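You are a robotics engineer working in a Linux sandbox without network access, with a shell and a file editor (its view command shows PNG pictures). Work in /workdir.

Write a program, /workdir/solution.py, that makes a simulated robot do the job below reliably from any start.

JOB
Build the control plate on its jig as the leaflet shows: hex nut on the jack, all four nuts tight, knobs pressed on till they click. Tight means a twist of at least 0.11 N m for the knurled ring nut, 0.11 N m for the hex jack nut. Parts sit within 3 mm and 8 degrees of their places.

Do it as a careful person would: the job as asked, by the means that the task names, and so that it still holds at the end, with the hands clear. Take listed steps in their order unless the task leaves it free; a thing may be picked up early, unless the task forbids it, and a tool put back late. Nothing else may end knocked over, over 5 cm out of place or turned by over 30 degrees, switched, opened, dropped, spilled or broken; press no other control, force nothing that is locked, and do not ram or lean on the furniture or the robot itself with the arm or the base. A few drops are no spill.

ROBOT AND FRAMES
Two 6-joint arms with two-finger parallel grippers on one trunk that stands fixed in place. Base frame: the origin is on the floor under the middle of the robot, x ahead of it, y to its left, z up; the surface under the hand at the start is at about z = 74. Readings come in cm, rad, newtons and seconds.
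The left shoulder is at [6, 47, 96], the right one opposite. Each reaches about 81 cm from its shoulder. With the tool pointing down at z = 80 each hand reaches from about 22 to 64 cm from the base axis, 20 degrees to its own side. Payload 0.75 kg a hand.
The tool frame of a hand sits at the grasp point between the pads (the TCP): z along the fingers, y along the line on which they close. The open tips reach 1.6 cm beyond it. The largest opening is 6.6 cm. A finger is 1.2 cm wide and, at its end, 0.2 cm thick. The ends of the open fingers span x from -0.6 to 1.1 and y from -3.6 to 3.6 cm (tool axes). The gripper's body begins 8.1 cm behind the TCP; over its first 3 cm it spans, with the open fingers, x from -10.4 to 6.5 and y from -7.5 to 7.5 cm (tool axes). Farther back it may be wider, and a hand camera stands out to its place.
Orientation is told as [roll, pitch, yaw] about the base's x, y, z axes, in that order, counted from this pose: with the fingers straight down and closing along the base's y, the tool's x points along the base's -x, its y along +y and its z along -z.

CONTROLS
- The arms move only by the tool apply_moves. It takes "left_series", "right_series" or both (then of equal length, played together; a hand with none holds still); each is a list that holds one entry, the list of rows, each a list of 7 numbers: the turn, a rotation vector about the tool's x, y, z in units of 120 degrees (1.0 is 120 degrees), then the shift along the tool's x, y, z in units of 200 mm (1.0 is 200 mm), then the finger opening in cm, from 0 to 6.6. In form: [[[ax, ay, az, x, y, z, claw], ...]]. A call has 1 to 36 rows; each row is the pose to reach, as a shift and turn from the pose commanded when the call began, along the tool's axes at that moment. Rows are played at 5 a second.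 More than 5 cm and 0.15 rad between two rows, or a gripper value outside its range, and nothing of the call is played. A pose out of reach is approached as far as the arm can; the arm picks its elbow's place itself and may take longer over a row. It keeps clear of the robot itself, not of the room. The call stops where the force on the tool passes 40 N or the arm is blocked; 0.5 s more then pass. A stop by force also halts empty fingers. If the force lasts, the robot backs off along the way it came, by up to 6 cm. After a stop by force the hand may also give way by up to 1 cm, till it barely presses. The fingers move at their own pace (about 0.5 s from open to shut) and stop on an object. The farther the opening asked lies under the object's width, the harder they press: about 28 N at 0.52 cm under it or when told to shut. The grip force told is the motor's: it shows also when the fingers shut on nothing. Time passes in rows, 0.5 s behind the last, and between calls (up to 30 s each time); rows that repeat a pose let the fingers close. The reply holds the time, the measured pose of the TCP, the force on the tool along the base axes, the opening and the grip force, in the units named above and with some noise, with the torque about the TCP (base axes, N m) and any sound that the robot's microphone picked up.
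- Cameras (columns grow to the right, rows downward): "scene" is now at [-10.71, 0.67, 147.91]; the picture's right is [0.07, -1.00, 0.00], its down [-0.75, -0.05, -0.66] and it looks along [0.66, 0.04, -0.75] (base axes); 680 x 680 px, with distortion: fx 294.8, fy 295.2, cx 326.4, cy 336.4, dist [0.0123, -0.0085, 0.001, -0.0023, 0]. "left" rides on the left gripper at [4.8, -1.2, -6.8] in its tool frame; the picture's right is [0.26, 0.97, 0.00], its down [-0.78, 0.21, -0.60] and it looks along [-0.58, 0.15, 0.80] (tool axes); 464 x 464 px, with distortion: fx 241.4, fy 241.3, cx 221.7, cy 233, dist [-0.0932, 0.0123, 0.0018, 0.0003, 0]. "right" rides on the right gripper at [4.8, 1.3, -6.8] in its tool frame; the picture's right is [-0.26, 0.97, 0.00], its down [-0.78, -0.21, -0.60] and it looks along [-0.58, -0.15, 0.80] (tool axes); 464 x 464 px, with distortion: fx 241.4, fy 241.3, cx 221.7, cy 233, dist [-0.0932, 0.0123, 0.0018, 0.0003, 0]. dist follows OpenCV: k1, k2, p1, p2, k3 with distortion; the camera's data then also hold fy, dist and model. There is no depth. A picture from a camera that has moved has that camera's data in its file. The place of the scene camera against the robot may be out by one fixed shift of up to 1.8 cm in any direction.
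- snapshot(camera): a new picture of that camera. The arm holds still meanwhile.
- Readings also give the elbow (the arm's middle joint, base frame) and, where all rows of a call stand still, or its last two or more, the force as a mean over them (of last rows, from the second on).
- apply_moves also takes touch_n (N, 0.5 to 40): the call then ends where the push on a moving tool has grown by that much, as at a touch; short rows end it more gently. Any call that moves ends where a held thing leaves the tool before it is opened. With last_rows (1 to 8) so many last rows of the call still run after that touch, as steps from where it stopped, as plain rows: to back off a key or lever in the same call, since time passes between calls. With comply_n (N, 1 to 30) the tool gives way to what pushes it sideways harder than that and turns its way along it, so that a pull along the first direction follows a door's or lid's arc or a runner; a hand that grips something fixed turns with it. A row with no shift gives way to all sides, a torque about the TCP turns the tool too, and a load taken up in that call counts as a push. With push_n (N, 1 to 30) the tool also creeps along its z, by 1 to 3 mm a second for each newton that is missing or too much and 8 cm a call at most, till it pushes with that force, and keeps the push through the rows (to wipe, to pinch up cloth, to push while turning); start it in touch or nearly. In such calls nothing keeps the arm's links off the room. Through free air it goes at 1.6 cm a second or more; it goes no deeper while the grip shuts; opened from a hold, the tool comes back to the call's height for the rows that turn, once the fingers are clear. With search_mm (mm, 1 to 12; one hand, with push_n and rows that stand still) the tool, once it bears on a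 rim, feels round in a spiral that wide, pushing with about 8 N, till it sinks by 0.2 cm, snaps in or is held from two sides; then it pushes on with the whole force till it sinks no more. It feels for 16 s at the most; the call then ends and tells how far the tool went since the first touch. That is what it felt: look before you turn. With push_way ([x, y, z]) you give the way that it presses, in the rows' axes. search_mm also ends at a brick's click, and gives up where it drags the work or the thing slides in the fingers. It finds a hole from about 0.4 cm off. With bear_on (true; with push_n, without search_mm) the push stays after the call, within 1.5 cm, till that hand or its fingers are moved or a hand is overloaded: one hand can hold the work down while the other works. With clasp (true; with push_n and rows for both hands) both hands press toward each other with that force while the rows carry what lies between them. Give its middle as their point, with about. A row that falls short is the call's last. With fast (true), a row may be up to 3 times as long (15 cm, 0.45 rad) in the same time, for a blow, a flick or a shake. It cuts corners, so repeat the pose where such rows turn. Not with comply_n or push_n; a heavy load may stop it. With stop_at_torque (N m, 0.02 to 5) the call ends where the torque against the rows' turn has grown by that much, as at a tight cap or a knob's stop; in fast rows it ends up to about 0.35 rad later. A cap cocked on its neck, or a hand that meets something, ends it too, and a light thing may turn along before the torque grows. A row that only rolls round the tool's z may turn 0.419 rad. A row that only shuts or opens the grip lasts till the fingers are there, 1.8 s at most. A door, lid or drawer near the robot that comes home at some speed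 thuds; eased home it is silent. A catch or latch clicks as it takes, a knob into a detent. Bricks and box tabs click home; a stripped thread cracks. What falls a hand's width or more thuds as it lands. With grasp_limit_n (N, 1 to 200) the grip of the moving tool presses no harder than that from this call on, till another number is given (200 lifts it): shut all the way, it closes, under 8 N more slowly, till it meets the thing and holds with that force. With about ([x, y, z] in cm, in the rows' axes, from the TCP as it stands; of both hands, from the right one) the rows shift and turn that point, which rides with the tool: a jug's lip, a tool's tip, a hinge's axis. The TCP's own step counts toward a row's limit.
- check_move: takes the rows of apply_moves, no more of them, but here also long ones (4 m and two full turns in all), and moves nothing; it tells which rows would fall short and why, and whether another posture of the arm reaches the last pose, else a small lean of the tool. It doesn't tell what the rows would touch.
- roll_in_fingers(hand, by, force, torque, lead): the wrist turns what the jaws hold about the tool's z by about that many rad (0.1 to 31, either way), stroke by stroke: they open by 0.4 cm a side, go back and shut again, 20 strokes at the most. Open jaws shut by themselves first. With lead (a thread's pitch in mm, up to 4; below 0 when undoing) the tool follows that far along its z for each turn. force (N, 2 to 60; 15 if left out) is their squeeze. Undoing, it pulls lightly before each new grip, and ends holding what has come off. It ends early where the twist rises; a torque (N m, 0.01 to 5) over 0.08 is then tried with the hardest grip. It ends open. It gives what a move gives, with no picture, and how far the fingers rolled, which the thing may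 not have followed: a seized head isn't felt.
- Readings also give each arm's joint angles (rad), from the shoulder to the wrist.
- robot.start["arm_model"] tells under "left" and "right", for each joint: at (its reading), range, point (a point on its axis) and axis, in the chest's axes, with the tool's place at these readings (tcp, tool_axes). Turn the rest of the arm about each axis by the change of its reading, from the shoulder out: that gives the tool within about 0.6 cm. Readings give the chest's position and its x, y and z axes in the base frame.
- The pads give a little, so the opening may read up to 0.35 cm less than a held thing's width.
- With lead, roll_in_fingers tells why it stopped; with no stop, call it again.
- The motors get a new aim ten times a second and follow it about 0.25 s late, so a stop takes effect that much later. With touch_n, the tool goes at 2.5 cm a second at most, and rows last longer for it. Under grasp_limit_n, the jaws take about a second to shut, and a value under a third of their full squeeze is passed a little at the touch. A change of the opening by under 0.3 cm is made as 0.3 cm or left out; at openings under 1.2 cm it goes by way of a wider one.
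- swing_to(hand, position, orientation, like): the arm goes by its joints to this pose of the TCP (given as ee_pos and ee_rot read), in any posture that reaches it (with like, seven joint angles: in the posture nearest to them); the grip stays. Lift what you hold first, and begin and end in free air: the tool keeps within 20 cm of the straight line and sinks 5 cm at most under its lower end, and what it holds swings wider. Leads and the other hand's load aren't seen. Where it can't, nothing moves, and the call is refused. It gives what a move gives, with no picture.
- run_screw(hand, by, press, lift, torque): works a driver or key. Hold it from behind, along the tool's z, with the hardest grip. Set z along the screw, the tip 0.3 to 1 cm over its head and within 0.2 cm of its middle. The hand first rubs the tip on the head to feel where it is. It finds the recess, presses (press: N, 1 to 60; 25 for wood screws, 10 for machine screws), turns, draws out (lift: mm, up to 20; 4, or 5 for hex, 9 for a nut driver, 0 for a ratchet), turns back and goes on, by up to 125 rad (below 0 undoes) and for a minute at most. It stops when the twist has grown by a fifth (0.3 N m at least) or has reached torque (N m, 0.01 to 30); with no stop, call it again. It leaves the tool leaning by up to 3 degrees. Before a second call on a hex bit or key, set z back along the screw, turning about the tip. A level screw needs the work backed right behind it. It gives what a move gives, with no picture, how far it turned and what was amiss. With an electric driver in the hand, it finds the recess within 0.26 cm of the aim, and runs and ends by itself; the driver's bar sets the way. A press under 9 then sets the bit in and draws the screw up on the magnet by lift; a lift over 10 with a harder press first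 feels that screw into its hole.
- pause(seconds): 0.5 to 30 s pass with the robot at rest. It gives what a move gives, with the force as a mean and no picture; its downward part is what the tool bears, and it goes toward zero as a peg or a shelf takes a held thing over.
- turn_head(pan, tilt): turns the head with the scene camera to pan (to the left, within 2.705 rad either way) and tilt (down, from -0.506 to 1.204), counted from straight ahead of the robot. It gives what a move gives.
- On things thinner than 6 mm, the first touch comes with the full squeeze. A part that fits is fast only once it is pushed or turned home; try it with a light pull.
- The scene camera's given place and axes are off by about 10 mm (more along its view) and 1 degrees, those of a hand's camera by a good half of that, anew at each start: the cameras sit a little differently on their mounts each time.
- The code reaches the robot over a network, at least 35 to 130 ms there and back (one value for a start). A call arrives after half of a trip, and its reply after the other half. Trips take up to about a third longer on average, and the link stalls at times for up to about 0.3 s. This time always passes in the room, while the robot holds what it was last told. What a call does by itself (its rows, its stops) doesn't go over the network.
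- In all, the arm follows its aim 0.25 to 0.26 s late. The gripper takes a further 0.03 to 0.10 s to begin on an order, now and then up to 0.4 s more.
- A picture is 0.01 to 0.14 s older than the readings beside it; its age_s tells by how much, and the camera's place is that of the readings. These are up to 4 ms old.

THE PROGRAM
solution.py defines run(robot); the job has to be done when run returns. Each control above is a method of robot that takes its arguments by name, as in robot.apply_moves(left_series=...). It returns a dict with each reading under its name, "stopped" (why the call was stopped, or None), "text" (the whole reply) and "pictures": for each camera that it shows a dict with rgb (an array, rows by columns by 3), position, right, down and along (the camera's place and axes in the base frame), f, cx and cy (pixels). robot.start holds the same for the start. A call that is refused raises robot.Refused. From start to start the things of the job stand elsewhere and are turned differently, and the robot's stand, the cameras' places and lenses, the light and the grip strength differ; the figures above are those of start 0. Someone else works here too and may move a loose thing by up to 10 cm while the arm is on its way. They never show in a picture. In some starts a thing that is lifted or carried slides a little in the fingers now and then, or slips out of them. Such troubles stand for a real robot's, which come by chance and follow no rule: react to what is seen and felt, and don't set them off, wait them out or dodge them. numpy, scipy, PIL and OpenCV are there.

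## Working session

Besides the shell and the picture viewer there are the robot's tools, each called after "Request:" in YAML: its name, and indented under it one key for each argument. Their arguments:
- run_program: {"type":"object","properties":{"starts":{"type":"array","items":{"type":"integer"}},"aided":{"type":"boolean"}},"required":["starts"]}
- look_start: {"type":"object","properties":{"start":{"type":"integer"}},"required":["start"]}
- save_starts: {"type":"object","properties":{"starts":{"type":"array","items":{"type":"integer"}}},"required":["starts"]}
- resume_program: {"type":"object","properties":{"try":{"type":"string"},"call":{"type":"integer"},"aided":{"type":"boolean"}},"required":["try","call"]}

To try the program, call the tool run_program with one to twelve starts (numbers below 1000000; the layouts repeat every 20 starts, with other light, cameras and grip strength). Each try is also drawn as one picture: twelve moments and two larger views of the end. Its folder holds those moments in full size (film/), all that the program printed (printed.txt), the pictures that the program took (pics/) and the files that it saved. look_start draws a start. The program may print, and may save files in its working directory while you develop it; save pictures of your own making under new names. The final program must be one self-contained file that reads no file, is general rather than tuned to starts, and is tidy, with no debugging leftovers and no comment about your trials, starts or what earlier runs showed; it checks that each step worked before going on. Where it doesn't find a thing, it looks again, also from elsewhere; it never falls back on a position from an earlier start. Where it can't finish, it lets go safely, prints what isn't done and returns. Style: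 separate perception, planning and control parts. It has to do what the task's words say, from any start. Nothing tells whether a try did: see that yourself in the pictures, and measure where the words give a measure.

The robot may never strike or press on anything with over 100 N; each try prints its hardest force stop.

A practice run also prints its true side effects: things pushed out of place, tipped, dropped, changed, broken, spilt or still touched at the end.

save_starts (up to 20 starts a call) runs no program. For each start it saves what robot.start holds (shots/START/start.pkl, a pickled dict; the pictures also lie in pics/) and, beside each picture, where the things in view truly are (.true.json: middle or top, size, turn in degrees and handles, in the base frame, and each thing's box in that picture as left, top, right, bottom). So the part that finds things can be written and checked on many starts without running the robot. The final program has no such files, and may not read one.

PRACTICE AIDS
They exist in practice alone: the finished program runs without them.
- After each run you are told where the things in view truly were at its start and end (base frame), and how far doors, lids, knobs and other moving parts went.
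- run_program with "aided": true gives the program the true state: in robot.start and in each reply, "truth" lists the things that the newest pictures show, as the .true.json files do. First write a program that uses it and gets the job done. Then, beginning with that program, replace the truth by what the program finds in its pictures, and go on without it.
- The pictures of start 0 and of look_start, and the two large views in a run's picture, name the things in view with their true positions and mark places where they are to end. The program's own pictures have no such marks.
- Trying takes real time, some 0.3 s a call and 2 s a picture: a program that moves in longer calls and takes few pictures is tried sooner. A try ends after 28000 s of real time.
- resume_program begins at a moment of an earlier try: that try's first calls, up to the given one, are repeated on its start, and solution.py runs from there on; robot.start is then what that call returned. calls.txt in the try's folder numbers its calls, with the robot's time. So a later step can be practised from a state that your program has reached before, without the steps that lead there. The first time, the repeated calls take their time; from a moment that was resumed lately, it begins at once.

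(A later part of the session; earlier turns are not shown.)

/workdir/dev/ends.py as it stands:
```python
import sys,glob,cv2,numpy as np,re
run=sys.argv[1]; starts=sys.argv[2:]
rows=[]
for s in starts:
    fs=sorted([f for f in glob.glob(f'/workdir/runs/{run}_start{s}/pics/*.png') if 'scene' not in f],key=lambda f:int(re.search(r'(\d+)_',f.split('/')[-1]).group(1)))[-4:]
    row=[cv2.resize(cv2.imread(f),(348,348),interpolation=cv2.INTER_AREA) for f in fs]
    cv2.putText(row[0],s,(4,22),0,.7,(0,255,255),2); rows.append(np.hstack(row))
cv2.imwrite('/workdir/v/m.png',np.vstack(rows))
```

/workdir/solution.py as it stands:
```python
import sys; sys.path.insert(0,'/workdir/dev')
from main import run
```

Request:
run_program:
  starts: [212,213,214,215,216,217,218,219,222,224,226,229]

```text
start 212: the program ran to its end; ended at 1452 s after 1065 calls; force stops 0; side effects: none; picture: runs/052_start212/film.png
truly, at the start (base frame, cm): control pot middle [30.5, -1.4, 75.6], turned 99.0 degrees; control pot middle [25.1, -7.3, 75.6], turned -85.0 degrees; control pot middle [51.4, 21.9, 75.6], turned -19.0 degrees; jack socket middle [40.4, 19.0, 75.5], turned -23.0 degrees; bare control plate middle [52.0, 0.0, 75.8], turned -90.0 degrees; brass washer middle [37.4, -15.9, 75.7], turned 90.0 degrees; brass washer middle [41.8, -15.9, 75.7], turned 90.0 degrees; brass washer middle [46.1, -17.6, 74.6], turned 91.0 degrees; brass washer middle [50.7, -18.2, 74.6], turned 89.0 degrees; knurled ring nut middle [37.4, -21.5, 75.8], turned 90.0 degrees; knurled ring nut middle [41.8, -21.5, 75.8], turned 90.0 degrees; knurled ring nut middle [46.2, -21.5, 75.8], turned 90.0 degrees; hex jack nut middle [50.6, -21.5, 75.8], turned 90.0 degrees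; cream dome knob middle [30.8, 23.7, 74.9], turned -116.0 degrees; cream dome knob middle [44.6, 23.3, 74.9], turned -19.0 degrees; cream dome knob middle [29.2, 6.2, 74.9], turned 116.0 degrees
truly, at the end (base frame, cm): control pot middle [39.3, 2.1, 77.4], turned -92.0 degrees; control pot middle [39.4, -2.1, 77.4], turned -90.0 degrees; control pot middle [39.3, 6.3, 77.4], turned -92.0 degrees; jack socket middle [40.0, -6.3, 76.3], turned -92.0 degrees; bare control plate middle [40.0, 0.0, 77.1], turned -90.0 degrees; brass washer middle [40.0, -6.3, 77.3], turned 103.0 degrees; brass washer middle [40.0, -2.1, 77.3], turned 115.0 degrees; knurled ring nut middle [40.0, -2.1, 77.6], turned 80.0 degrees; hex jack nut middle [40.0, -6.3, 77.6], turned -84.0 degrees; cream dome knob middle [40.0, 6.3, 78.9], turned -117.0 degrees; cream dome knob middle [40.0, -2.1, 78.9], turned -25.0 degrees; cream dome knob middle [40.0, 2.1, 78.9], turned 121.0 degrees; red pickup middle [28.5, 37.5, 75.0], turned -87.0 degrees; yellow lead middle [33.5, -37.5, 74.2]; blue pickup middle [36.5, 37.5, 75.0], turned -94.0 degrees; blue lead middle [33.5, -49.0, 74.2]
truly, parts that move: white box left front ear turns from 90 (shut) to 0 (open) degrees: -0 at the start, -0 to -0 on the way, -0 at the end; white box inner wall turns from 90 (shut) to 0 (open) degrees: 0 at the start, 0 to 0 on the way, 0 at the end; white box wall top turns from 90 (shut) to 0 (open) degrees: -0 at the start, -0 to -0 on the way, -0 at the end; white box front wall turns from 90 (shut) to 0 (open) degrees: -0 at the start, -0 to -0 on the way, -0 at the end
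Going on after a mishap: the fingers missed the ring nut.
DONE 1065 calls []

start 213: the program ran to its end; ended at 1592 s after 1115 calls; force stops 0; side effects: none; picture: runs/052_start213/film.png
truly, at the start (base frame, cm): control pot middle [28.1, -5.9, 75.6], turned -86.0 degrees; control pot middle [45.5, 36.0, 75.6], turned 156.0 degrees; control pot middle [34.0, 21.1, 75.6], turned 9.0 degrees; jack socket middle [27.1, 5.6, 75.5], turned 153.0 degrees; bare control plate middle [52.0, 5.0, 75.8], turned -90.0 degrees; brass washer middle [36.9, -12.3, 74.6], turned 102.0 degrees; brass washer middle [42.1, -12.6, 74.6], turned 95.0 degrees; brass washer middle [46.2, -10.9, 75.7], turned 90.0 degrees; brass washer middle [50.6, -10.9, 75.7], turned 90.0 degrees; knurled ring nut middle [37.4, -16.5, 75.8], turned 90.0 degrees; knurled ring nut middle [41.8, -16.5, 75.8], turned 90.0 degrees; knurled ring nut middle [46.2, -16.5, 75.8], turned 90.0 degrees; hex jack nut middle [50.6, -16.5, 75.8], turned 90.0 degrees; cream dome knob middle [46.0, 4.9, 74.9], turned 9.0 degrees; cream dome knob middle [26.6, 20.3, 74.9], turned -54.0 degrees; cream dome knob middle [32.8, 7.9, 74.9], turned 123.0 degrees
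truly, at the end (base frame, cm): control pot middle [39.3, 7.1, 77.4], turned -93.0 degrees; control pot middle [39.3, 2.9, 77.4], turned -92.0 degrees; control pot middle [39.3, 11.3, 77.4], turned -93.0 degrees; jack socket middle [40.0, -1.2, 76.3], turned 90.0 degrees; bare control plate middle [40.0, 5.0, 77.1], turned -90.0 degrees; brass washer middle [40.0, 2.9, 77.3], turned 109.0 degrees; brass washer middle [40.0, -1.3, 77.3], turned 105.0 degrees; brass washer middle [40.0, 11.3, 77.3], turned 110.0 degrees; brass washer middle [40.0, 7.1, 77.3], turned 99.0 degrees; knurled ring nut middle [40.0, 11.3, 77.6], turned 81.0 degrees; hex jack nut middle [40.0, -1.2, 77.6], turned -76.0 degrees; cream dome knob middle [40.0, 2.9, 78.9], turned 3.0 degrees; cream dome knob middle [40.0, 11.3, 78.9], turned -58.0 degrees; cream dome knob middle [40.0, 7.1, 78.9], turned 119.0 degrees; red pickup middle [28.5, 42.5, 75.0], turned -87.0 degrees; yellow lead middle [33.5, -32.5, 74.2]
Going on after a mishap: the knob is no longer where it was.
DONE 1115 calls []

start 214: the program ran to its end; ended at 1471 s after 1046 calls; force stops 0; side effects: none; picture: runs/052_start214/film.png
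truly, at the start (base frame, cm): control pot middle [32.0, -5.5, 75.6], turned -46.0 degrees; control pot middle [56.5, 30.3, 75.6], turned -57.0 degrees; control pot middle [29.7, 6.2, 75.6], turned -56.0 degrees; jack socket middle [43.9, 21.9, 75.5], turned -105.0 degrees; bare control plate middle [52.0, 0.0, 75.8], turned -90.0 degrees; brass washer middle [37.4, -15.9, 75.7], turned 90.0 degrees; brass washer middle [41.7, -17.8, 74.6], turned 88.0 degrees; brass washer middle [46.2, -17.8, 74.6], turned 83.0 degrees; brass washer middle [50.9, -17.4, 74.6], turned 87.0 degrees; knurled ring nut middle [37.4, -21.5, 75.8], turned 90.0 degrees; knurled ring nut middle [41.8, -21.5, 75.8], turned 90.0 degrees; knurled ring nut middle [46.2, -21.5, 75.8], turned 90.0 degrees; hex jack nut middle [50.6, -21.5, 75.8], turned 90.0 degrees; cream dome knob middle [57.0, 15.5, 74.9], turned 176.0 degrees; cream dome knob middle [35.3, 16.9, 74.9], turned -46.0 degrees; cream dome knob middle [42.7, 27.4, 74.9], turned -59.0 degrees
truly, at the end (base frame, cm): control pot middle [39.4, -2.1, 77.4], turned -91.0 degrees; control pot middle [39.4, 2.1, 77.4], turned -92.0 degrees; control pot middle [39.3, 6.3, 77.4], turned -92.0 degrees; jack socket middle [40.0, -6.3, 76.3], turned -92.0 degrees; bare control plate middle [40.0, 0.0, 77.1], turned -90.0 degrees; brass washer middle [39.9, 6.3, 77.3], turned 69.0 degrees; brass washer middle [40.1, -2.1, 77.3], turned 76.0 degrees; brass washer middle [40.0, 2.1, 77.3], turned 91.0 degrees; brass washer middle [39.9, -6.3, 77.3], turned 78.0 degrees; knurled ring nut middle [40.0, -2.1, 77.6], turned 76.0 degrees; hex jack nut middle [40.0, -6.3, 77.6], turned -46.0 degrees; cream dome knob middle [40.0, -2.1,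 78.9], turned 147.0 degrees; cream dome knob middle [40.0, 6.3, 78.9], turned -47.0 degrees; cream dome knob middle [40.0, 2.1, 78.9], turned -66.0 degrees; red pickup middle [28.5, 37.5, 75.0], turned -87.0 degrees; yellow lead middle [33.5, -37.5, 74.2]
Going on after a mishap: the fingers did not get down round the plate.
DONE 1046 calls []

start 215: the program ran to its end; ended at 1442 s after 1039 calls; force stops 0; side effects: none; picture: runs/052_start215/film.png
truly, at the start (base frame, cm): control pot middle [32.2, 4.2, 75.6], turned -60.0 degrees; control pot middle [28.6, -13.4, 75.6], turned -144.0 degrees; control pot middle [34.3, -6.5, 75.6], turned 109.0 degrees; jack socket middle [34.2, 20.1, 75.5], turned 22.0 degrees; bare control plate middle [52.0, -10.0, 75.8], turned -90.0 degrees; brass washer middle [37.4, -25.9, 75.7], turned 90.0 degrees; brass washer middle [41.8, -25.9, 75.7], turned 90.0 degrees; brass washer middle [46.2, -25.9, 75.7], turned 90.0 degrees; brass washer middle [50.6, -25.9, 75.7], turned 90.0 degrees; knurled ring nut middle [37.4, -31.5, 75.8], turned 90.0 degrees; knurled ring nut middle [41.8, -31.5, 75.8], turned 90.0 degrees; knurled ring nut middle [46.2, -31.5, 75.8], turned 90.0 degrees; hex jack nut middle [50.6, -31.5, 75.8], turned 90.0 degrees; cream dome knob middle [31.4, -0.3, 74.9], turned -91.0 degrees; cream dome knob middle [39.6, 9.7, 74.9], turned -68.0 degrees; cream dome knob middle [25.0, 5.8, 74.9], turned -26.0 degrees
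truly, at the end (base frame, cm): control pot middle [39.3, -7.9, 77.4], turned -92.0 degrees; control pot middle [39.3, -3.7, 77.4], turned -91.0 degrees; jack socket middle [40.0, -16.3, 76.3], turned -91.0 degrees; bare control plate middle [40.0, -10.0, 77.1], turned -90.0 degrees; brass washer middle [40.0, -12.1, 77.3], turned 110.0 degrees; hex jack nut middle [40.0, -16.3, 77.6], turned -89.0 degrees; cream dome knob middle [40.0, -3.7, 78.9], turned -94.0 degrees; cream dome knob middle [40.0, -12.1, 78.9], turned -121.0 degrees; cream dome knob middle [40.0, -7.9, 78.9], turned -29.0 degrees; red pickup middle [28.5, 27.5, 75.0], turned -87.0 degrees; white box left front ear middle [28.9, 44.6, 74.1], turned to -0.0 degrees (shut 90.0, open 0.0); blue pickup middle [36.5, 27.5, 75.0], turned -94.0 degrees; yellow lead middle [33.5, -47.5, 74.2]; white box inner wall middle [40.0, 39.3, 74.1], turned to 0.0 degrees (shut 90.0, open 0.0); white box wall top middle [40.0, 42.0, 74.1], turned to -0.0 degrees (shut 90.0, open 0.0); white box front wall middle [40.0, 44.8, 74.1], turned to -0.0 degrees (shut 90.0, open 0.0)
truly, parts that move: white box inner wall turns from 90 (shut) to 0 (open) degrees: 0 at the start, 0 to 0 on the way, 0 at the end; white box wall top turns from 90 (shut) to 0 (open) degrees: -0 at the start, -0 to -0 on the way, -0 at the end; white box left front ear turns from 90 (shut) to 0 (open) degrees: -0 at the start, -0 to -0 on the way, -0 at the end; white box front wall turns from 90 (shut) to 0 (open) degrees: -0 at the start, -0 to -0 on the way, -0 at the end
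DONE 1039 calls []

start 216: the program ran to its end; ended at 1623 s after 1183 calls; force stops 0; side effects: none; picture: runs/052_start216/film.png
truly, at the start (base frame, cm): control pot middle [26.1, 22.3, 75.6], turned -94.0 degrees; control pot middle [43.9, 34.8, 75.6], turned -139.0 degrees; control pot middle [45.1, 8.6, 75.6], turned -148.0 degrees; jack socket middle [56.7, 13.8, 75.5], turned -21.0 degrees; bare control plate middle [52.0, 10.0, 75.8], turned -90.0 degrees; brass washer middle [37.1, -7.5, 74.6], turned 94.0 degrees; brass washer middle [41.3, -7.4, 74.6], turned 92.0 degrees; brass washer middle [46.9, -7.4, 74.6], turned 96.0 degrees; brass washer middle [50.8, -7.5, 74.6], turned 79.0 degrees; knurled ring nut middle [37.4, -11.5, 75.8], turned 90.0 degrees; knurled ring nut middle [41.8, -11.5, 75.8], turned 90.0 degrees; knurled ring nut middle [46.2, -11.5, 75.8], turned 90.0 degrees; hex jack nut middle [50.6, -11.5, 75.8], turned 90.0 degrees; cream dome knob middle [34.9, 37.1, 74.9], turned -14.0 degrees; cream dome knob middle [33.8, 24.5, 74.9], turned 76.0 degrees; cream dome knob middle [41.3, 25.5, 74.9], turned 44.0 degrees
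truly, at the end (base frame, cm): control pot middle [39.3, 16.3, 77.4], turned -92.0 degrees; control pot middle [39.3, 7.9, 77.4], turned -92.0 degrees; control pot middle [39.3, 12.1, 77.4], turned -91.0 degrees; jack socket middle [40.0, 3.7, 76.3], turned -92.0 degrees; bare control plate middle [40.0, 10.0, 77.1], turned -90.0 degrees; brass washer middle [39.9, 16.3, 77.3], turned 58.0 degrees; brass washer middle [40.0, 12.1, 77.3], turned 7.0 degrees; brass washer middle [40.1, 3.7, 77.3], turned 16.0 degrees; brass washer middle [39.9, 7.9, 77.3], turned -154.0 degrees; knurled ring nut middle [40.0, 16.3, 77.6], turned -63.0 degrees; hex jack nut middle [40.0, 3.7, 77.6], turned -70.0 degrees; cream dome knob middle [40.0, 12.1, 78.9], turned -16.0 degrees; cream dome knob middle [40.0, 16.3, 78.9], turned 75.0 degrees; cream dome knob middle [40.0, 7.9, 78.9], turned 36.0 degrees; blue lead middle [33.5, -39.0, 74.2]; red pickup middle [28.5, 47.5, 75.0], turned -87.0 degrees
Going on after a mishap: the arm was stopped.
Going on after a mishap: the arm was stopped.
Going on after a mishap: the arm was stopped.
Going on after a mishap: the arm was stopped.
Going on after a mishap: the arm was stopped.
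DONE 1183 calls []

start 217: the program ran to its end; ended at 1574 s after 1160 calls; force stops 0; side effects: none; picture: runs/052_start217/film.png
truly, at the start (base frame, cm): control pot middle [33.7, 2.0, 75.6], turned -141.0 degrees; control pot middle [41.4, 21.6, 75.6], turned -124.0 degrees; control pot middle [31.1, 14.1, 75.6], turned -123.0 degrees; jack socket middle [36.5, 26.1, 75.5], turned -166.0 degrees; bare control plate middle [57.0, 5.0, 75.8], turned -90.0 degrees; brass washer middle [42.4, -10.9, 75.7], turned 90.0 degrees; brass washer middle [46.8, -10.9, 75.7], turned 90.0 degrees; brass washer middle [51.4, -12.6, 74.6], turned 88.0 degrees; brass washer middle [56.0, -12.1, 75.1], turned 90.0 degrees; knurled ring nut middle [42.4, -16.5, 75.8], turned 90.0 degrees; knurled ring nut middle [46.8, -16.5, 75.8], turned 90.0 degrees; knurled ring nut middle [51.2, -16.5, 75.8], turned 90.0 degrees; hex jack nut middle [55.6, -16.5, 75.8], turned 90.0 degrees; cream dome knob middle [34.0, 20.2, 74.9], turned -149.0 degrees; cream dome knob middle [43.4, 26.4, 74.9], turned 97.0 degrees; cream dome knob middle [53.3, 29.5, 74.9], turned -11.0 degrees
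truly, at the end (base frame, cm): control pot middle [44.4, 7.1, 77.4], turned -92.0 degrees; control pot middle [44.4, 2.9, 77.4], turned -92.0 degrees; control pot middle [44.4, 11.3, 77.4], turned -92.0 degrees; jack socket middle [45.0, -1.3, 76.3], turned 88.0 degrees; bare control plate middle [45.0, 5.0, 77.1], turned -90.0 degrees; brass washer middle [45.0, 11.3, 77.3], turned 88.0 degrees; brass washer middle [45.0, 2.9, 77.3], turned -73.0 degrees; brass washer middle [45.0, -1.3, 77.3], turned -18.0 degrees; knurled ring nut middle [45.0, 11.3, 77.6], turned 38.0 degrees; hex jack nut middle [45.0, -1.3, 77.6], turned -67.0 degrees; cream dome knob middle [45.0, 7.1, 78.9], turned -146.0 degrees; cream dome knob middle [45.0, 2.9, 78.9], turned 85.0 degrees; cream dome knob middle [45.0, 11.3, 78.9], turned -15.0 degrees; red pickup middle [33.5, 42.5, 75.0], turned -87.0 degrees; yellow lead middle [38.5, -32.5, 74.2]; blue lead middle [38.5, -44.0, 74.2]
truly, parts that move: white box left front ear turns from 90 (shut) to 0 (open) degrees: -0 at the start, -0 to -0 on the way, -0 at the end; white box inner wall turns from 90 (shut) to 0 (open) degrees: 0 at the start, 0 to 0 on the way, 0 at the end
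Going on after a mishap: the ring nut is no longer where it was.
DONE 1160 calls []

start 218: the program ran to its end; ended at 1685 s after 1207 calls; force stops 0; side effects: none; picture: runs/052_start218/film.png
truly, at the start (base frame, cm): control pot middle [30.8, -2.8, 75.6], turned -137.0 degrees; control pot middle [40.4, 17.2, 75.6], turned 124.0 degrees; control pot middle [38.4, -14.0, 75.6], turned -174.0 degrees; jack socket middle [51.0, 7.5, 75.5], turned -96.0 degrees; bare control plate middle [57.0, -5.0, 75.8], turned -90.0 degrees; brass washer middle [43.2, -22.3, 74.6], turned 100.0 degrees; brass washer middle [46.8, -20.9, 75.7], turned 90.0 degrees; brass washer middle [51.1, -21.0, 75.7], turned 91.0 degrees; brass washer middle [56.1, -22.3, 74.6], turned 88.0 degrees; knurled ring nut middle [42.4, -26.5, 75.8], turned 90.0 degrees; knurled ring nut middle [46.8, -26.5, 75.8], turned 90.0 degrees; knurled ring nut middle [51.2, -26.5, 75.8], turned 90.0 degrees; hex jack nut middle [55.6, -26.5, 75.8], turned 90.0 degrees; cream dome knob middle [53.7, 14.3, 74.9], turned -83.0 degrees; cream dome knob middle [44.7, 11.5, 74.9], turned 137.0 degrees; cream dome knob middle [34.6, 15.3, 74.9], turned -42.0 degrees
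truly, at the end (base frame, cm): control pot middle [44.3, 1.3, 77.4], turned -93.0 degrees; control pot middle [44.3, -2.9, 77.4], turned -91.0 degrees; control pot middle [44.3, -7.1, 77.4], turned -91.0 degrees; bare control plate middle [45.0, -5.0, 77.1], turned -90.0 degrees; brass washer middle [45.0, 1.3, 77.3], turned 60.0 degrees; brass washer middle [44.9, -2.9, 77.3], turned 96.0 degrees; knurled ring nut middle [45.0, -2.9, 77.6], turned 86.0 degrees; knurled ring nut middle [45.0, -7.1, 77.6], turned 77.0 degrees; knurled ring nut middle [45.0, 1.3, 77.6], turned 79.0 degrees; hex jack nut middle [45.0, -11.3, 77.6], turned -87.0 degrees; cream dome knob middle [45.0, 1.3, 78.9], turned -89.0 degrees; cream dome knob middle [45.0, -2.9, 78.9], turned 121.0 degrees; cream dome knob middle [45.0, -7.1, 78.9], turned -46.0 degrees; red pickup middle [33.5, 32.5, 75.0], turned -87.0 degrees; yellow lead middle [38.5, -42.5, 74.2]; blue pickup middle [41.5, 32.5, 75.0], turned -94.0 degrees
DONE 1207 calls []

start 219: the program ran to its end; ended at 1522 s after 1137 calls; force stops 0; side effects: none; picture: runs/052_start219/film.png
truly, at the start (base frame, cm): control pot middle [51.9, 21.1, 75.6], turned 178.0 degrees; control pot middle [30.3, -2.8, 75.6], turned -129.0 degrees; control pot middle [38.1, 18.7, 75.6], turned 25.0 degrees; jack socket middle [43.5, 13.3, 75.5], turned 163.0 degrees; bare control plate middle [57.0, -5.0, 75.8], turned -90.0 degrees; brass washer middle [42.6, -22.6, 74.6], turned 75.0 degrees; brass washer middle [46.8, -20.9, 75.7], turned 90.0 degrees; brass washer middle [51.2, -20.9, 75.7], turned 90.0 degrees; brass washer middle [55.3, -22.6, 74.6], turned 103.0 degrees; knurled ring nut middle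 [42.4, -26.5, 75.8], turned 90.0 degrees; knurled ring nut middle [46.8, -26.5, 75.8], turned 90.0 degrees; knurled ring nut middle [51.2, -26.5, 75.8], turned 90.0 degrees; hex jack nut middle [55.6, -26.5, 75.8], turned 90.0 degrees; cream dome knob middle [50.0, 12.8, 74.9], turned 111.0 degrees; cream dome knob middle [28.9, 7.8, 74.9], turned -40.0 degrees; cream dome knob middle [52.3, -9.9, 74.9], turned -17.0 degrees
truly, at the end (base frame, cm): control pot middle [44.3, -2.9, 77.4], turned -92.0 degrees; control pot middle [44.3, 1.3, 77.4], turned -92.0 degrees; bare control plate middle [45.0, -5.1, 77.1], turned -90.0 degrees; brass washer middle [45.0, -7.1, 77.3], turned 71.0 degrees; brass washer middle [45.0, 1.3, 77.3], turned 69.0 degrees; brass washer middle [44.9, -3.0, 77.3], turned 127.0 degrees; knurled ring nut middle [45.0, -2.9, 77.6], turned 70.0 degrees; knurled ring nut middle [45.0, -7.1, 77.6], turned 76.0 degrees; knurled ring nut middle [45.0, 1.3, 77.6], turned 71.0 degrees; hex jack nut middle [45.0, -11.3, 77.6], turned -88.0 degrees; cream dome knob middle [45.0, 1.3, 78.9], turned 95.0 degrees; cream dome knob middle [45.0, -7.1, 78.9], turned -45.0 degrees; cream dome knob middle [45.0, -2.9, 78.9], turned -14.0 degrees; red pickup middle [33.5, 32.5, 75.0], turned -87.0 degrees; yellow lead middle [38.5, -42.5, 74.2]; blue pickup middle [41.5, 32.5, 75.0], turned -94.0 degrees
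truly, parts that move: white box left front ear turns from 90 (shut) to 0 (open) degrees: -0 at the start, -0 to -0 on the way, -0 at the end; white box inner wall turns from 90 (shut) to 0 (open) degrees: 0 at the start, 0 to 0 on the way, 0 at the end; white box wall top turns from 90 (shut) to 0 (open) degrees: -0 at the start, -0 to -0 on the way, -0 at the end
DONE 1137 calls []

start 222: the program ran to its end; ended at 2118 s after 1583 calls; force stops 0; side effects: none; picture: runs/052_start222/film.png
truly, at the start (base frame, cm): control pot middle [49.0, 22.1, 75.6], turned 107.0 degrees; control pot middle [39.0, 5.6, 75.6], turned -137.0 degrees; control pot middle [48.6, 15.2, 75.6], turned 93.0 degrees; jack socket middle [42.3, 20.8, 75.5], turned -101.0 degrees; bare control plate middle [62.0, -5.0, 75.8], turned -90.0 degrees; brass washer middle [47.8, -22.1, 75.1], turned 89.0 degrees; brass washer middle [52.2, -22.0, 75.2], turned 95.0 degrees; brass washer middle [56.3, -22.6, 74.6], turned 78.0 degrees; brass washer middle [59.9, -22.6, 74.6], turned 85.0 degrees; knurled ring nut middle [47.4, -26.5, 75.8], turned 90.0 degrees; knurled ring nut middle [51.8, -26.5, 75.8], turned 90.0 degrees; knurled ring nut middle [56.2, -26.5, 75.8], turned 90.0 degrees; hex jack nut middle [60.6, -26.5, 75.8], turned 90.0 degrees; cream dome knob middle [35.1, 12.0, 74.9], turned -56.0 degrees; cream dome knob middle [60.6, 7.8, 74.9], turned -137.0 degrees; cream dome knob middle [58.7, 17.0, 74.9], turned 167.0 degrees
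truly, at the end (base frame, cm): control pot middle [49.4, -7.1, 77.4], turned -91.0 degrees; control pot middle [49.4, 1.3, 77.4], turned -92.0 degrees; control pot middle [49.4, -2.9, 77.4], turned -92.0 degrees; bare control plate middle [50.0, -5.0, 77.1], turned -90.0 degrees; brass washer middle [50.0, 1.2, 77.3], turned -130.0 degrees; brass washer middle [50.0, -2.9, 77.3], turned 63.0 degrees; knurled ring nut middle [50.0, -2.9, 77.6], turned 96.0 degrees; knurled ring nut middle [50.0, 1.3, 77.6], turned 73.0 degrees; hex jack nut middle [50.0, -11.3, 77.6], turned -99.0 degrees; cream dome knob middle [50.0, 1.3, 78.9], turned -51.0 degrees; cream dome knob middle [50.0, -7.1, 78.9], turned -135.0 degrees; cream dome knob middle [50.0, -2.9, 78.9], turned 139.0 degrees; red pickup middle [38.5, 32.5, 75.0], turned -87.0 degrees; yellow lead middle [43.5, -42.5, 74.2]; white box left front ear middle [38.9, 49.6, 74.1], turned to -0.0 degrees (shut 90.0, open 0.0); blue pickup middle [46.5, 32.5, 75.0], turned -94.0 degrees
truly, parts that move: white box left front ear turns from 90 (shut) to 0 (open) degrees: -0 at the start, -0 to -0 on the way, -0 at the end
Going on after a mishap: the arm was stopped.
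Going on after a mishap: the arm was stopped.
Going on after a mishap: the arm was stopped.
Going on after a mishap: the arm was stopped.
Going on after a mishap: the fingers missed the ring nut.
DONE 1583 calls []

start 224: the program ran to its end; ended at 1882 s after 1391 calls; force stops 0; side effects: none; picture: runs/052_start224/film.png
truly, at the start (base frame, cm): control pot middle [37.5, -11.0, 75.6], turned 40.0 degrees; control pot middle [64.1, 12.7, 75.6], turned -87.0 degrees; control pot middle [50.7, 7.6, 75.6], turned -147.0 degrees; jack socket middle [45.9, 6.2, 75.5], turned 2.0 degrees; bare control plate middle [62.0, -10.0, 75.8], turned -90.0 degrees; brass washer middle [47.4, -25.9, 75.7], turned 90.0 degrees; brass washer middle [51.8, -25.9, 75.7], turned 90.0 degrees; knurled ring nut middle [47.4, -31.5, 75.8], turned 90.0 degrees; knurled ring nut middle [51.8, -31.5, 75.8], turned 90.0 degrees; knurled ring nut middle [56.2, -31.5, 75.8], turned 90.0 degrees; hex jack nut middle [60.6, -31.5, 75.8], turned 90.0 degrees; cream dome knob middle [55.6, 10.5, 74.9], turned 35.0 degrees; cream dome knob middle [52.7, 20.4, 74.9], turned -172.0 degrees; cream dome knob middle [63.5, 8.9, 74.9], turned -92.0 degrees; yellow lead middle [43.5, -47.5, 74.2]; yellow plug middle [54.4, -45.1, 74.5], turned -90.0 degrees
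truly, at the end (base frame, cm): control pot middle [49.3, -12.1, 77.4], turned -92.0 degrees; jack socket middle [50.0, -16.3, 76.3], turned -91.0 degrees; bare control plate middle [50.0, -10.1, 77.1], turned -90.0 degrees; hex jack nut middle [50.0, -16.3, 77.6], turned -93.0 degrees; cream dome knob middle [50.0, -7.9, 78.9], turned 33.0 degrees; cream dome knob middle [50.0, -3.7, 78.9], turned 159.0 degrees; cream dome knob middle [50.0, -12.1, 78.9], turned -138.0 degrees; red pickup middle [38.5, 27.5, 75.0], turned -87.0 degrees; white box left front ear middle [38.9, 44.6, 74.1], turned to -0.0 degrees (shut 90.0, open 0.0); blue pickup middle [46.5, 27.5, 75.0], turned -94.0 degrees; yellow lead middle [43.5, -47.5, 74.2]; white box left side middle [38.9, 54.8, 74.1], turned to 0.0 degrees (shut 90.0, open 0.0); white box inner wall middle [50.0, 39.3, 74.1], turned to 0.0 degrees (shut 90.0, open 0.0); white box wall top middle [50.0, 42.0, 74.1], turned to -0.0 degrees (shut 90.0, open 0.0); white box front wall middle [50.0, 44.8, 74.1], turned to -0.0 degrees (shut 90.0, open 0.0); pick tin middle [55.0, 28.5, 74.9], turned -90.0 degrees
truly, parts that move: white box left front ear turns from 90 (shut) to 0 (open) degrees: -0 at the start, -0 to -0 on the way, -0 at the end; white box left side turns from 90 (shut) to 0 (open) degrees: 0 at the start, 0 to 0 on the way, 0 at the end; white box inner wall turns from 90 (shut) to 0 (open) degrees: 0 at the start, 0 to 0 on the way, 0 at the end; white box wall top turns from 90 (shut) to 0 (open) degrees: -0 at the start, -0 to -0 on the way, -0 at the end; white box front wall turns from 90 (shut) to 0 (open) degrees: -0 at the start, -0 to -0 on the way, -0 at the end
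Going on after a mishap: the fingers missed the ring nut.
DONE 1391 calls ['the plate sits askew']

start 226: the program ran to its end; ended at 1674 s after 1221 calls; force stops 0; side effects: none; picture: runs/052_start226/film.png
truly, at the start (base frame, cm): control pot middle [31.7, 24.4, 75.6], turned -170.0 degrees; control pot middle [33.5, 10.1, 75.6], turned -15.0 degrees; control pot middle [33.7, 33.5, 75.6], turned -82.0 degrees; jack socket middle [28.9, 12.9, 75.5], turned 168.0 degrees; bare control plate middle [57.0, 10.0, 75.8], turned -90.0 degrees; brass washer middle [42.2, -7.8, 74.6], turned 91.0 degrees; brass washer middle [47.6, -7.5, 74.6], turned 84.0 degrees; brass washer middle [51.2, -5.9, 75.7], turned 90.0 degrees; brass washer middle [55.6, -7.1, 75.2], turned 111.0 degrees; knurled ring nut middle [42.4, -11.5, 75.8], turned 90.0 degrees; knurled ring nut middle [46.8, -11.5, 75.8], turned 90.0 degrees; knurled ring nut middle [51.2, -11.5, 75.8], turned 90.0 degrees; hex jack nut middle [55.6, -11.5, 75.8], turned 90.0 degrees; cream dome knob middle [51.5, 29.2, 74.9], turned 65.0 degrees; cream dome knob middle [55.4, 41.3, 74.9], turned 134.0 degrees; cream dome knob middle [36.8, 17.6, 74.9], turned -152.0 degrees
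truly, at the end (base frame, cm): control pot middle [44.3, 12.1, 77.4], turned -92.0 degrees; control pot middle [44.3, 7.9, 77.4], turned -92.0 degrees; control pot middle [44.3, 16.3, 77.4], turned -92.0 degrees; jack socket middle [45.0, 3.7, 76.3], turned 90.0 degrees; bare control plate middle [45.0, 10.0, 77.1], turned -90.0 degrees; brass washer middle [45.0, 16.3, 77.3], turned 80.0 degrees; brass washer middle [45.0, 12.1, 77.3], turned 83.0 degrees; brass washer middle [45.0, 7.9, 77.3], turned 101.0 degrees; brass washer middle [45.0, 3.7, 77.3], turned 113.0 degrees; knurled ring nut middle [45.0, 16.3, 77.6], turned 67.0 degrees; hex jack nut middle [45.0, 3.7, 77.6], turned -79.0 degrees; cream dome knob middle [45.0, 12.1, 78.9], turned 61.0 degrees; cream dome knob middle [45.0, 16.3, 78.9], turned 135.0 degrees; cream dome knob middle [45.0, 7.9, 78.9], turned -152.0 degrees; red pickup middle [33.5, 47.5, 75.0], turned -87.0 degrees; blue lead middle [38.5, -39.0, 74.2]
Going on after a mishap: the fingers missed the ring nut.
Going on after a mishap: the fingers did not get down round the hex nut.
DONE 1221 calls []

start 229: the program ran to its end; ended at 1540 s after 1135 calls; force stops 0; side effects: none; picture: runs/052_start229/film.png
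truly, at the start (base frame, cm): control pot middle [33.0, -4.5, 75.6], turned 22.0 degrees; control pot middle [29.9, 13.0, 75.6], turned -64.0 degrees; control pot middle [48.9, 35.2, 75.6], turned 138.0 degrees; jack socket middle [62.0, 6.4, 75.5], turned -33.0 degrees; bare control plate middle [57.0, 5.0, 75.8], turned -90.0 degrees; brass washer middle [42.4, -10.9, 75.7], turned 90.0 degrees; brass washer middle [47.4, -12.5, 74.6], turned 100.0 degrees; brass washer middle [51.2, -10.9, 75.7], turned 90.0 degrees; brass washer middle [55.5, -12.9, 74.6], turned 88.0 degrees; knurled ring nut middle [42.4, -16.5, 75.8], turned 90.0 degrees; knurled ring nut middle [46.8, -16.5, 75.8], turned 90.0 degrees; knurled ring nut middle [51.2, -16.5, 75.8], turned 90.0 degrees; hex jack nut middle [55.6, -16.5, 75.8], turned 90.0 degrees; cream dome knob middle [37.2, 19.9, 74.9], turned 35.0 degrees; cream dome knob middle [37.7, 3.3, 74.9], turned 139.0 degrees; cream dome knob middle [53.1, 26.3, 74.9], turned 29.0 degrees
truly, at the end (base frame, cm): control pot middle [44.4, 7.1, 77.4], turned -92.0 degrees; control pot middle [44.4, 11.3, 77.4], turned -90.0 degrees; control pot middle [44.4, 2.9, 77.4], turned -93.0 degrees; jack socket middle [45.0, -1.3, 76.3], turned -91.0 degrees; bare control plate middle [45.0, 5.0, 77.1], turned -90.0 degrees; brass washer middle [45.0, 11.3, 77.3], turned 83.0 degrees; brass washer middle [45.0, -1.3, 77.3], turned -26.0 degrees; brass washer middle [45.0, 7.1, 77.3], turned 99.0 degrees; brass washer middle [45.0, 2.8, 77.3], turned 50.0 degrees; knurled ring nut middle [45.0, 11.3, 77.6], turned 81.0 degrees; hex jack nut middle [45.0, -1.3, 77.6], turned -78.0 degrees; cream dome knob middle [45.0, 11.3, 78.9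], turned 31.0 degrees; cream dome knob middle [45.0, 2.9, 78.9], turned 137.0 degrees; cream dome knob middle [45.0, 7.1, 78.9], turned 31.0 degrees; red pickup middle [33.5, 42.5, 75.0], turned -87.0 degrees; yellow lead middle [38.5, -32.5, 74.2]
truly, parts that move: white box left front ear turns from 90 (shut) to 0 (open) degrees: -0 at the start, -0 to -0 on the way, -0 at the end; white box inner wall turns from 90 (shut) to 0 (open) degrees: 0 at the start, 0 to 0 on the way, 0 at the end
Going on after a mishap: the arm was stopped.
DONE 1135 calls []
```

```bash
cd /workdir && cp final.py solution.py; tail -22 runs/052_start224/log.txt | cut -c1-200; for s in 216 222 229; do echo == $s; grep -B3 "TROUBLE" runs/052_start$s/log.txt | cut -c1-260; done
```

```text
[1371] press [ 0.017 -2.105  5.928] [ 5.2  3.6 12.1] None False
[1372] press [-0.003 -2.095  5.918] [ 6.4  5.5 13.5] None False
[1373] press [-0.003 -2.095  5.908] [ 9.1  5.9 15.1] None False
[1374] press [-0.023 -2.095  5.908] [-6.1 -5.3 13.5] None False
[1375] TEXT right None ["right joints allow a turn about the tool's z of: [2.967, -2.967]", 'heard: snap']
[1375] press [ 0.021 -2.104  5.819] [10.8  7.5 18.8] None True
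[1379] station right 0.514 0.671 430.473 [ 0.004 -0.024 -0.01   0.001 -0.     0.001]
[1381] station right 0.580 0.659 306.108 [ 0.022  0.02  -0.007  0.001 -0.001 -0.   ]
[1381] sight plate 0 askew 0.991 36.527 0.577 [-0.003 -0.084  3.095] 2.603 0.436
[1383] station right 0.569 0.632 265.573 [-0.009 -0.025 -0.013 -0.     0.    -0.001]
[1383] sight plate 0 askew 1.000 36.805 0.884 [-0.007  0.001  3.007] 2.782 0.029
[1383] INSPECTED plate 0 askew
[1385] station right 0.534 0.637 257.679 [ 0.021  0.002 -0.018 -0.    -0.001 -0.   ]
[1385] sight pot 6.300 seated 0.905 0.987 0.815 [-0.021  6.306  1.803] 0.398 -1.012
[1385] INSPECTED pot 6.300 seated
[1387] station right 0.496 0.635 334.042 [-0.015 -0.035  0.045  0.    -0.     0.   ]
[1387] sight pot 2.100 seated 0.909 0.954 0.799 [-0.03   2.084  1.81 ] 0.087 -0.541
[1387] INSPECTED pot 2.100 seated
[1389] station right 0.610 0.669 359.653 [ 0.019  0.043 -0.029  0.001 -0.001  0.001]
[1389] sight pot -2.100 seated 1.000 1.044 0.770 [ 0.007 -2.079  1.808] 0.904 -1.027
[1389] INSPECTED pot -2.100 seated
[1391] DONE
== 216
[212] station left 1.167 0.616 212.378 [ 0.019  0.01   0.03   0.     0.001 -0.   ]
[212] held washer 0.890 0.890 [ 0.019 -0.112  0.053 -0.007  0.     0.001]
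[213] TEXT left stopped in row 4 (left hand): the held thing left the tool; the commanded pose is now the measured one ["left joints allow a turn about the tool's z of: [2.618, -3.316]", 'stopped in row 4 (left hand): the held thing left the tool; the commande
[213] TROUBLE the arm was stopped
--
[236] station left 1.117 0.607 184.698 [0.006 0.022 0.004 0.    0.001 0.   ]
[236] held washer 0.885 0.885 [ 0.006  0.051 -0.018 -0.011 -0.003 -0.002]
[237] TEXT left stopped in row 5 (left hand): the held thing left the tool; the commanded pose is now the measured one ["left joints allow a turn about the tool's z of: [2.443, -3.491]", 'stopped in row 5 (left hand): the held thing left the tool; the commande
[237] TROUBLE the arm was stopped
--
[270] station left 1.094 0.563 187.685 [ 0.018  0.001 -0.037  0.     0.001  0.001]
[270] held washer 0.791 0.849 [ 0.012  0.009  0.002 -0.008 -0.007  0.012]
[271] TEXT left stopped in row 4 (left hand): the held thing left the tool; the commanded pose is now the measured one ["left joints allow a turn about the tool's z of: [2.269, -3.665]", 'stopped in row 4 (left hand): the held thing left the tool; the commande
[271] TROUBLE the arm was stopped
--
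[335] station left 1.082 0.578 252.118 [ 0.003  0.022  0.015  0.001 -0.    -0.   ]
[335] held washer 0.839 0.839 [ 0.011 -0.033  0.022 -0.009 -0.002 -0.   ]
[337] TEXT left stopped in row 17 (left hand): the held thing left the tool; the commanded pose is now the measured one ["left joints allow a turn about the tool's z of: [2.094, -3.84]", 'stopped in row 17 (left hand): the held thing left the tool; the command
[337] TROUBLE the arm was stopped
--
[392] station right 0.830 0.683 281.721 [-0.02   0.005 -0.011  0.    -0.002  0.001]
[392] held washer 0.607 0.607 [ 0.003 -0.042 -0.019 -0.009 -0.004  0.002]
[393] TEXT right stopped in row 3 (right hand): the held thing left the tool; the commanded pose is now the measured one ["right joints allow a turn about the tool's z of: [2.967, -2.967]", 'stopped in row 3 (right hand): the held thing left the tool; the comm
[393] TROUBLE the arm was stopped
== 222
[350] station right 0.855 0.524 148.901 [-0.011 -0.033 -0.033  0.001  0.     0.   ]
[350] held washer 0.642 0.642 [ 0.052  0.096  0.04   0.004 -0.004  0.001]
[351] TEXT right stopped in row 4 (right hand): the held thing left the tool; the commanded pose is now the measured one ["right joints allow a turn about the tool's z of: [3.665, -2.269]", 'stopped in row 4 (right hand): the held thing left the tool; the comm
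[351] TROUBLE the arm was stopped
--
[370] station right 0.867 0.601 78.000 [-0.    -0.022 -0.016  0.001  0.001 -0.   ]
[370] held washer 0.745 0.812 [ 0.008 -0.001 -0.028  0.031 -0.003  0.002]
[371] TEXT right stopped in row 3 (right hand): the held thing left the tool; the commanded pose is now the measured one ["right joints allow a turn about the tool's z of: [4.189, -1.745]", 'stopped in row 3 (right hand): the held thing left the tool; the comm
[371] TROUBLE the arm was stopped
--
[397] station right 0.865 0.510 149.968 [-0.007 -0.056 -0.019  0.    -0.     0.001]
[397] held washer 0.621 0.621 [ 0.023  0.069  0.023  0.     0.001 -0.001]
[398] TEXT right stopped in row 4 (right hand): the held thing left the tool; the commanded pose is now the measured one ["right joints allow a turn about the tool's z of: [3.665, -2.269]", 'stopped in row 4 (right hand): the held thing left the tool; the comm
[398] TROUBLE the arm was stopped
--
[425] station right 0.882 0.551 137.532 [-0.024 -0.04  -0.001  0.    -0.    -0.   ]
[425] held washer 0.741 0.741 [ 0.074 -0.087  0.048 -0.013 -0.009  0.001]
[426] TEXT right stopped in row 4 (right hand): the held thing left the tool; the commanded pose is now the measured one ["right joints allow a turn about the tool's z of: [3.84, -2.094]", 'stopped in row 4 (right hand): the held thing left the tool; the comma
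[426] TROUBLE the arm was stopped
--
[928] poised [3.754 3.867] 0.040
[928] glide 0 [ 0.006 -0.039 -0.097]
[928] poised [3.754 3.867] 0.040
[928] TROUBLE the fingers missed the ring nut
== 229
[247] station left 0.348 0.775 70.119 [-0.028 -0.01   0.014  0.    -0.    -0.   ]
[247] held washer 0.711 0.711 [ 0.013 -0.035  0.019 -0.011 -0.003  0.   ]
[249] TEXT left stopped in row 8 (left hand): the held thing left the tool; the commanded pose is now the measured one ["left joints allow a turn about the tool's z of: [2.618, -3.316]", 'stopped in row 8 (left hand): the held thing left the tool; the commande
[249] TROUBLE the arm was stopped
```

```bash
cd /workdir && for s in 212 213 214 216 217 218 219 222 226 229; do echo == $s; grep "sight ring nut" runs/052_start$s/log.txt | awk '{print $1,$5,$6,$NF}' | tr '\n' ';'; echo; done; python3 dev/ends.py 052 224 215 219
```

```text
== 212
[356] 2.100 seated 10.204;[451] 2.100 seated 29.099;[520] -2.100 seated 0.385;[668] 6.300 seated 0.233;
== 213
[389] 2.100 seated 0.179;[539] -2.100 seated -0.178;[722] 6.300 seated -0.087;
== 214
[360] 2.100 seated 0.090;[507] -2.100 seated -0.019;[651] 6.300 seated -0.021;
== 216
[499] 2.100 seated 1.089;[654] -2.100 seated -0.154;[815] 6.300 seated 0.200;
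== 217
[393] 2.100 seated 10.693;[594] 6.300 seated 0.026;[749] -2.100 seated -0.265;
== 218
[390] -2.100 seated 0.122;[697] 2.100 seated -0.128;[880] 6.300 seated 0.088;
== 219
[403] 2.100 seated -0.140;[585] -2.100 seated 0.129;[844] 6.300 seated 0.127;
== 222
[695] -2.100 seated 0.006;[862] 2.100 seated 19.716;[933] 2.100 seated -1.993;[1122] 6.300 seated -0.030;
== 226
[431] 2.100 seated 0.010;[536] 2.100 seated 82.930;[606] -2.100 seated 0.061;[773] 6.300 seated 0.246;
== 229
[396] 2.100 seated -0.107;[546] -2.100 seated -0.416;[713] 6.300 seated 0.181;
```

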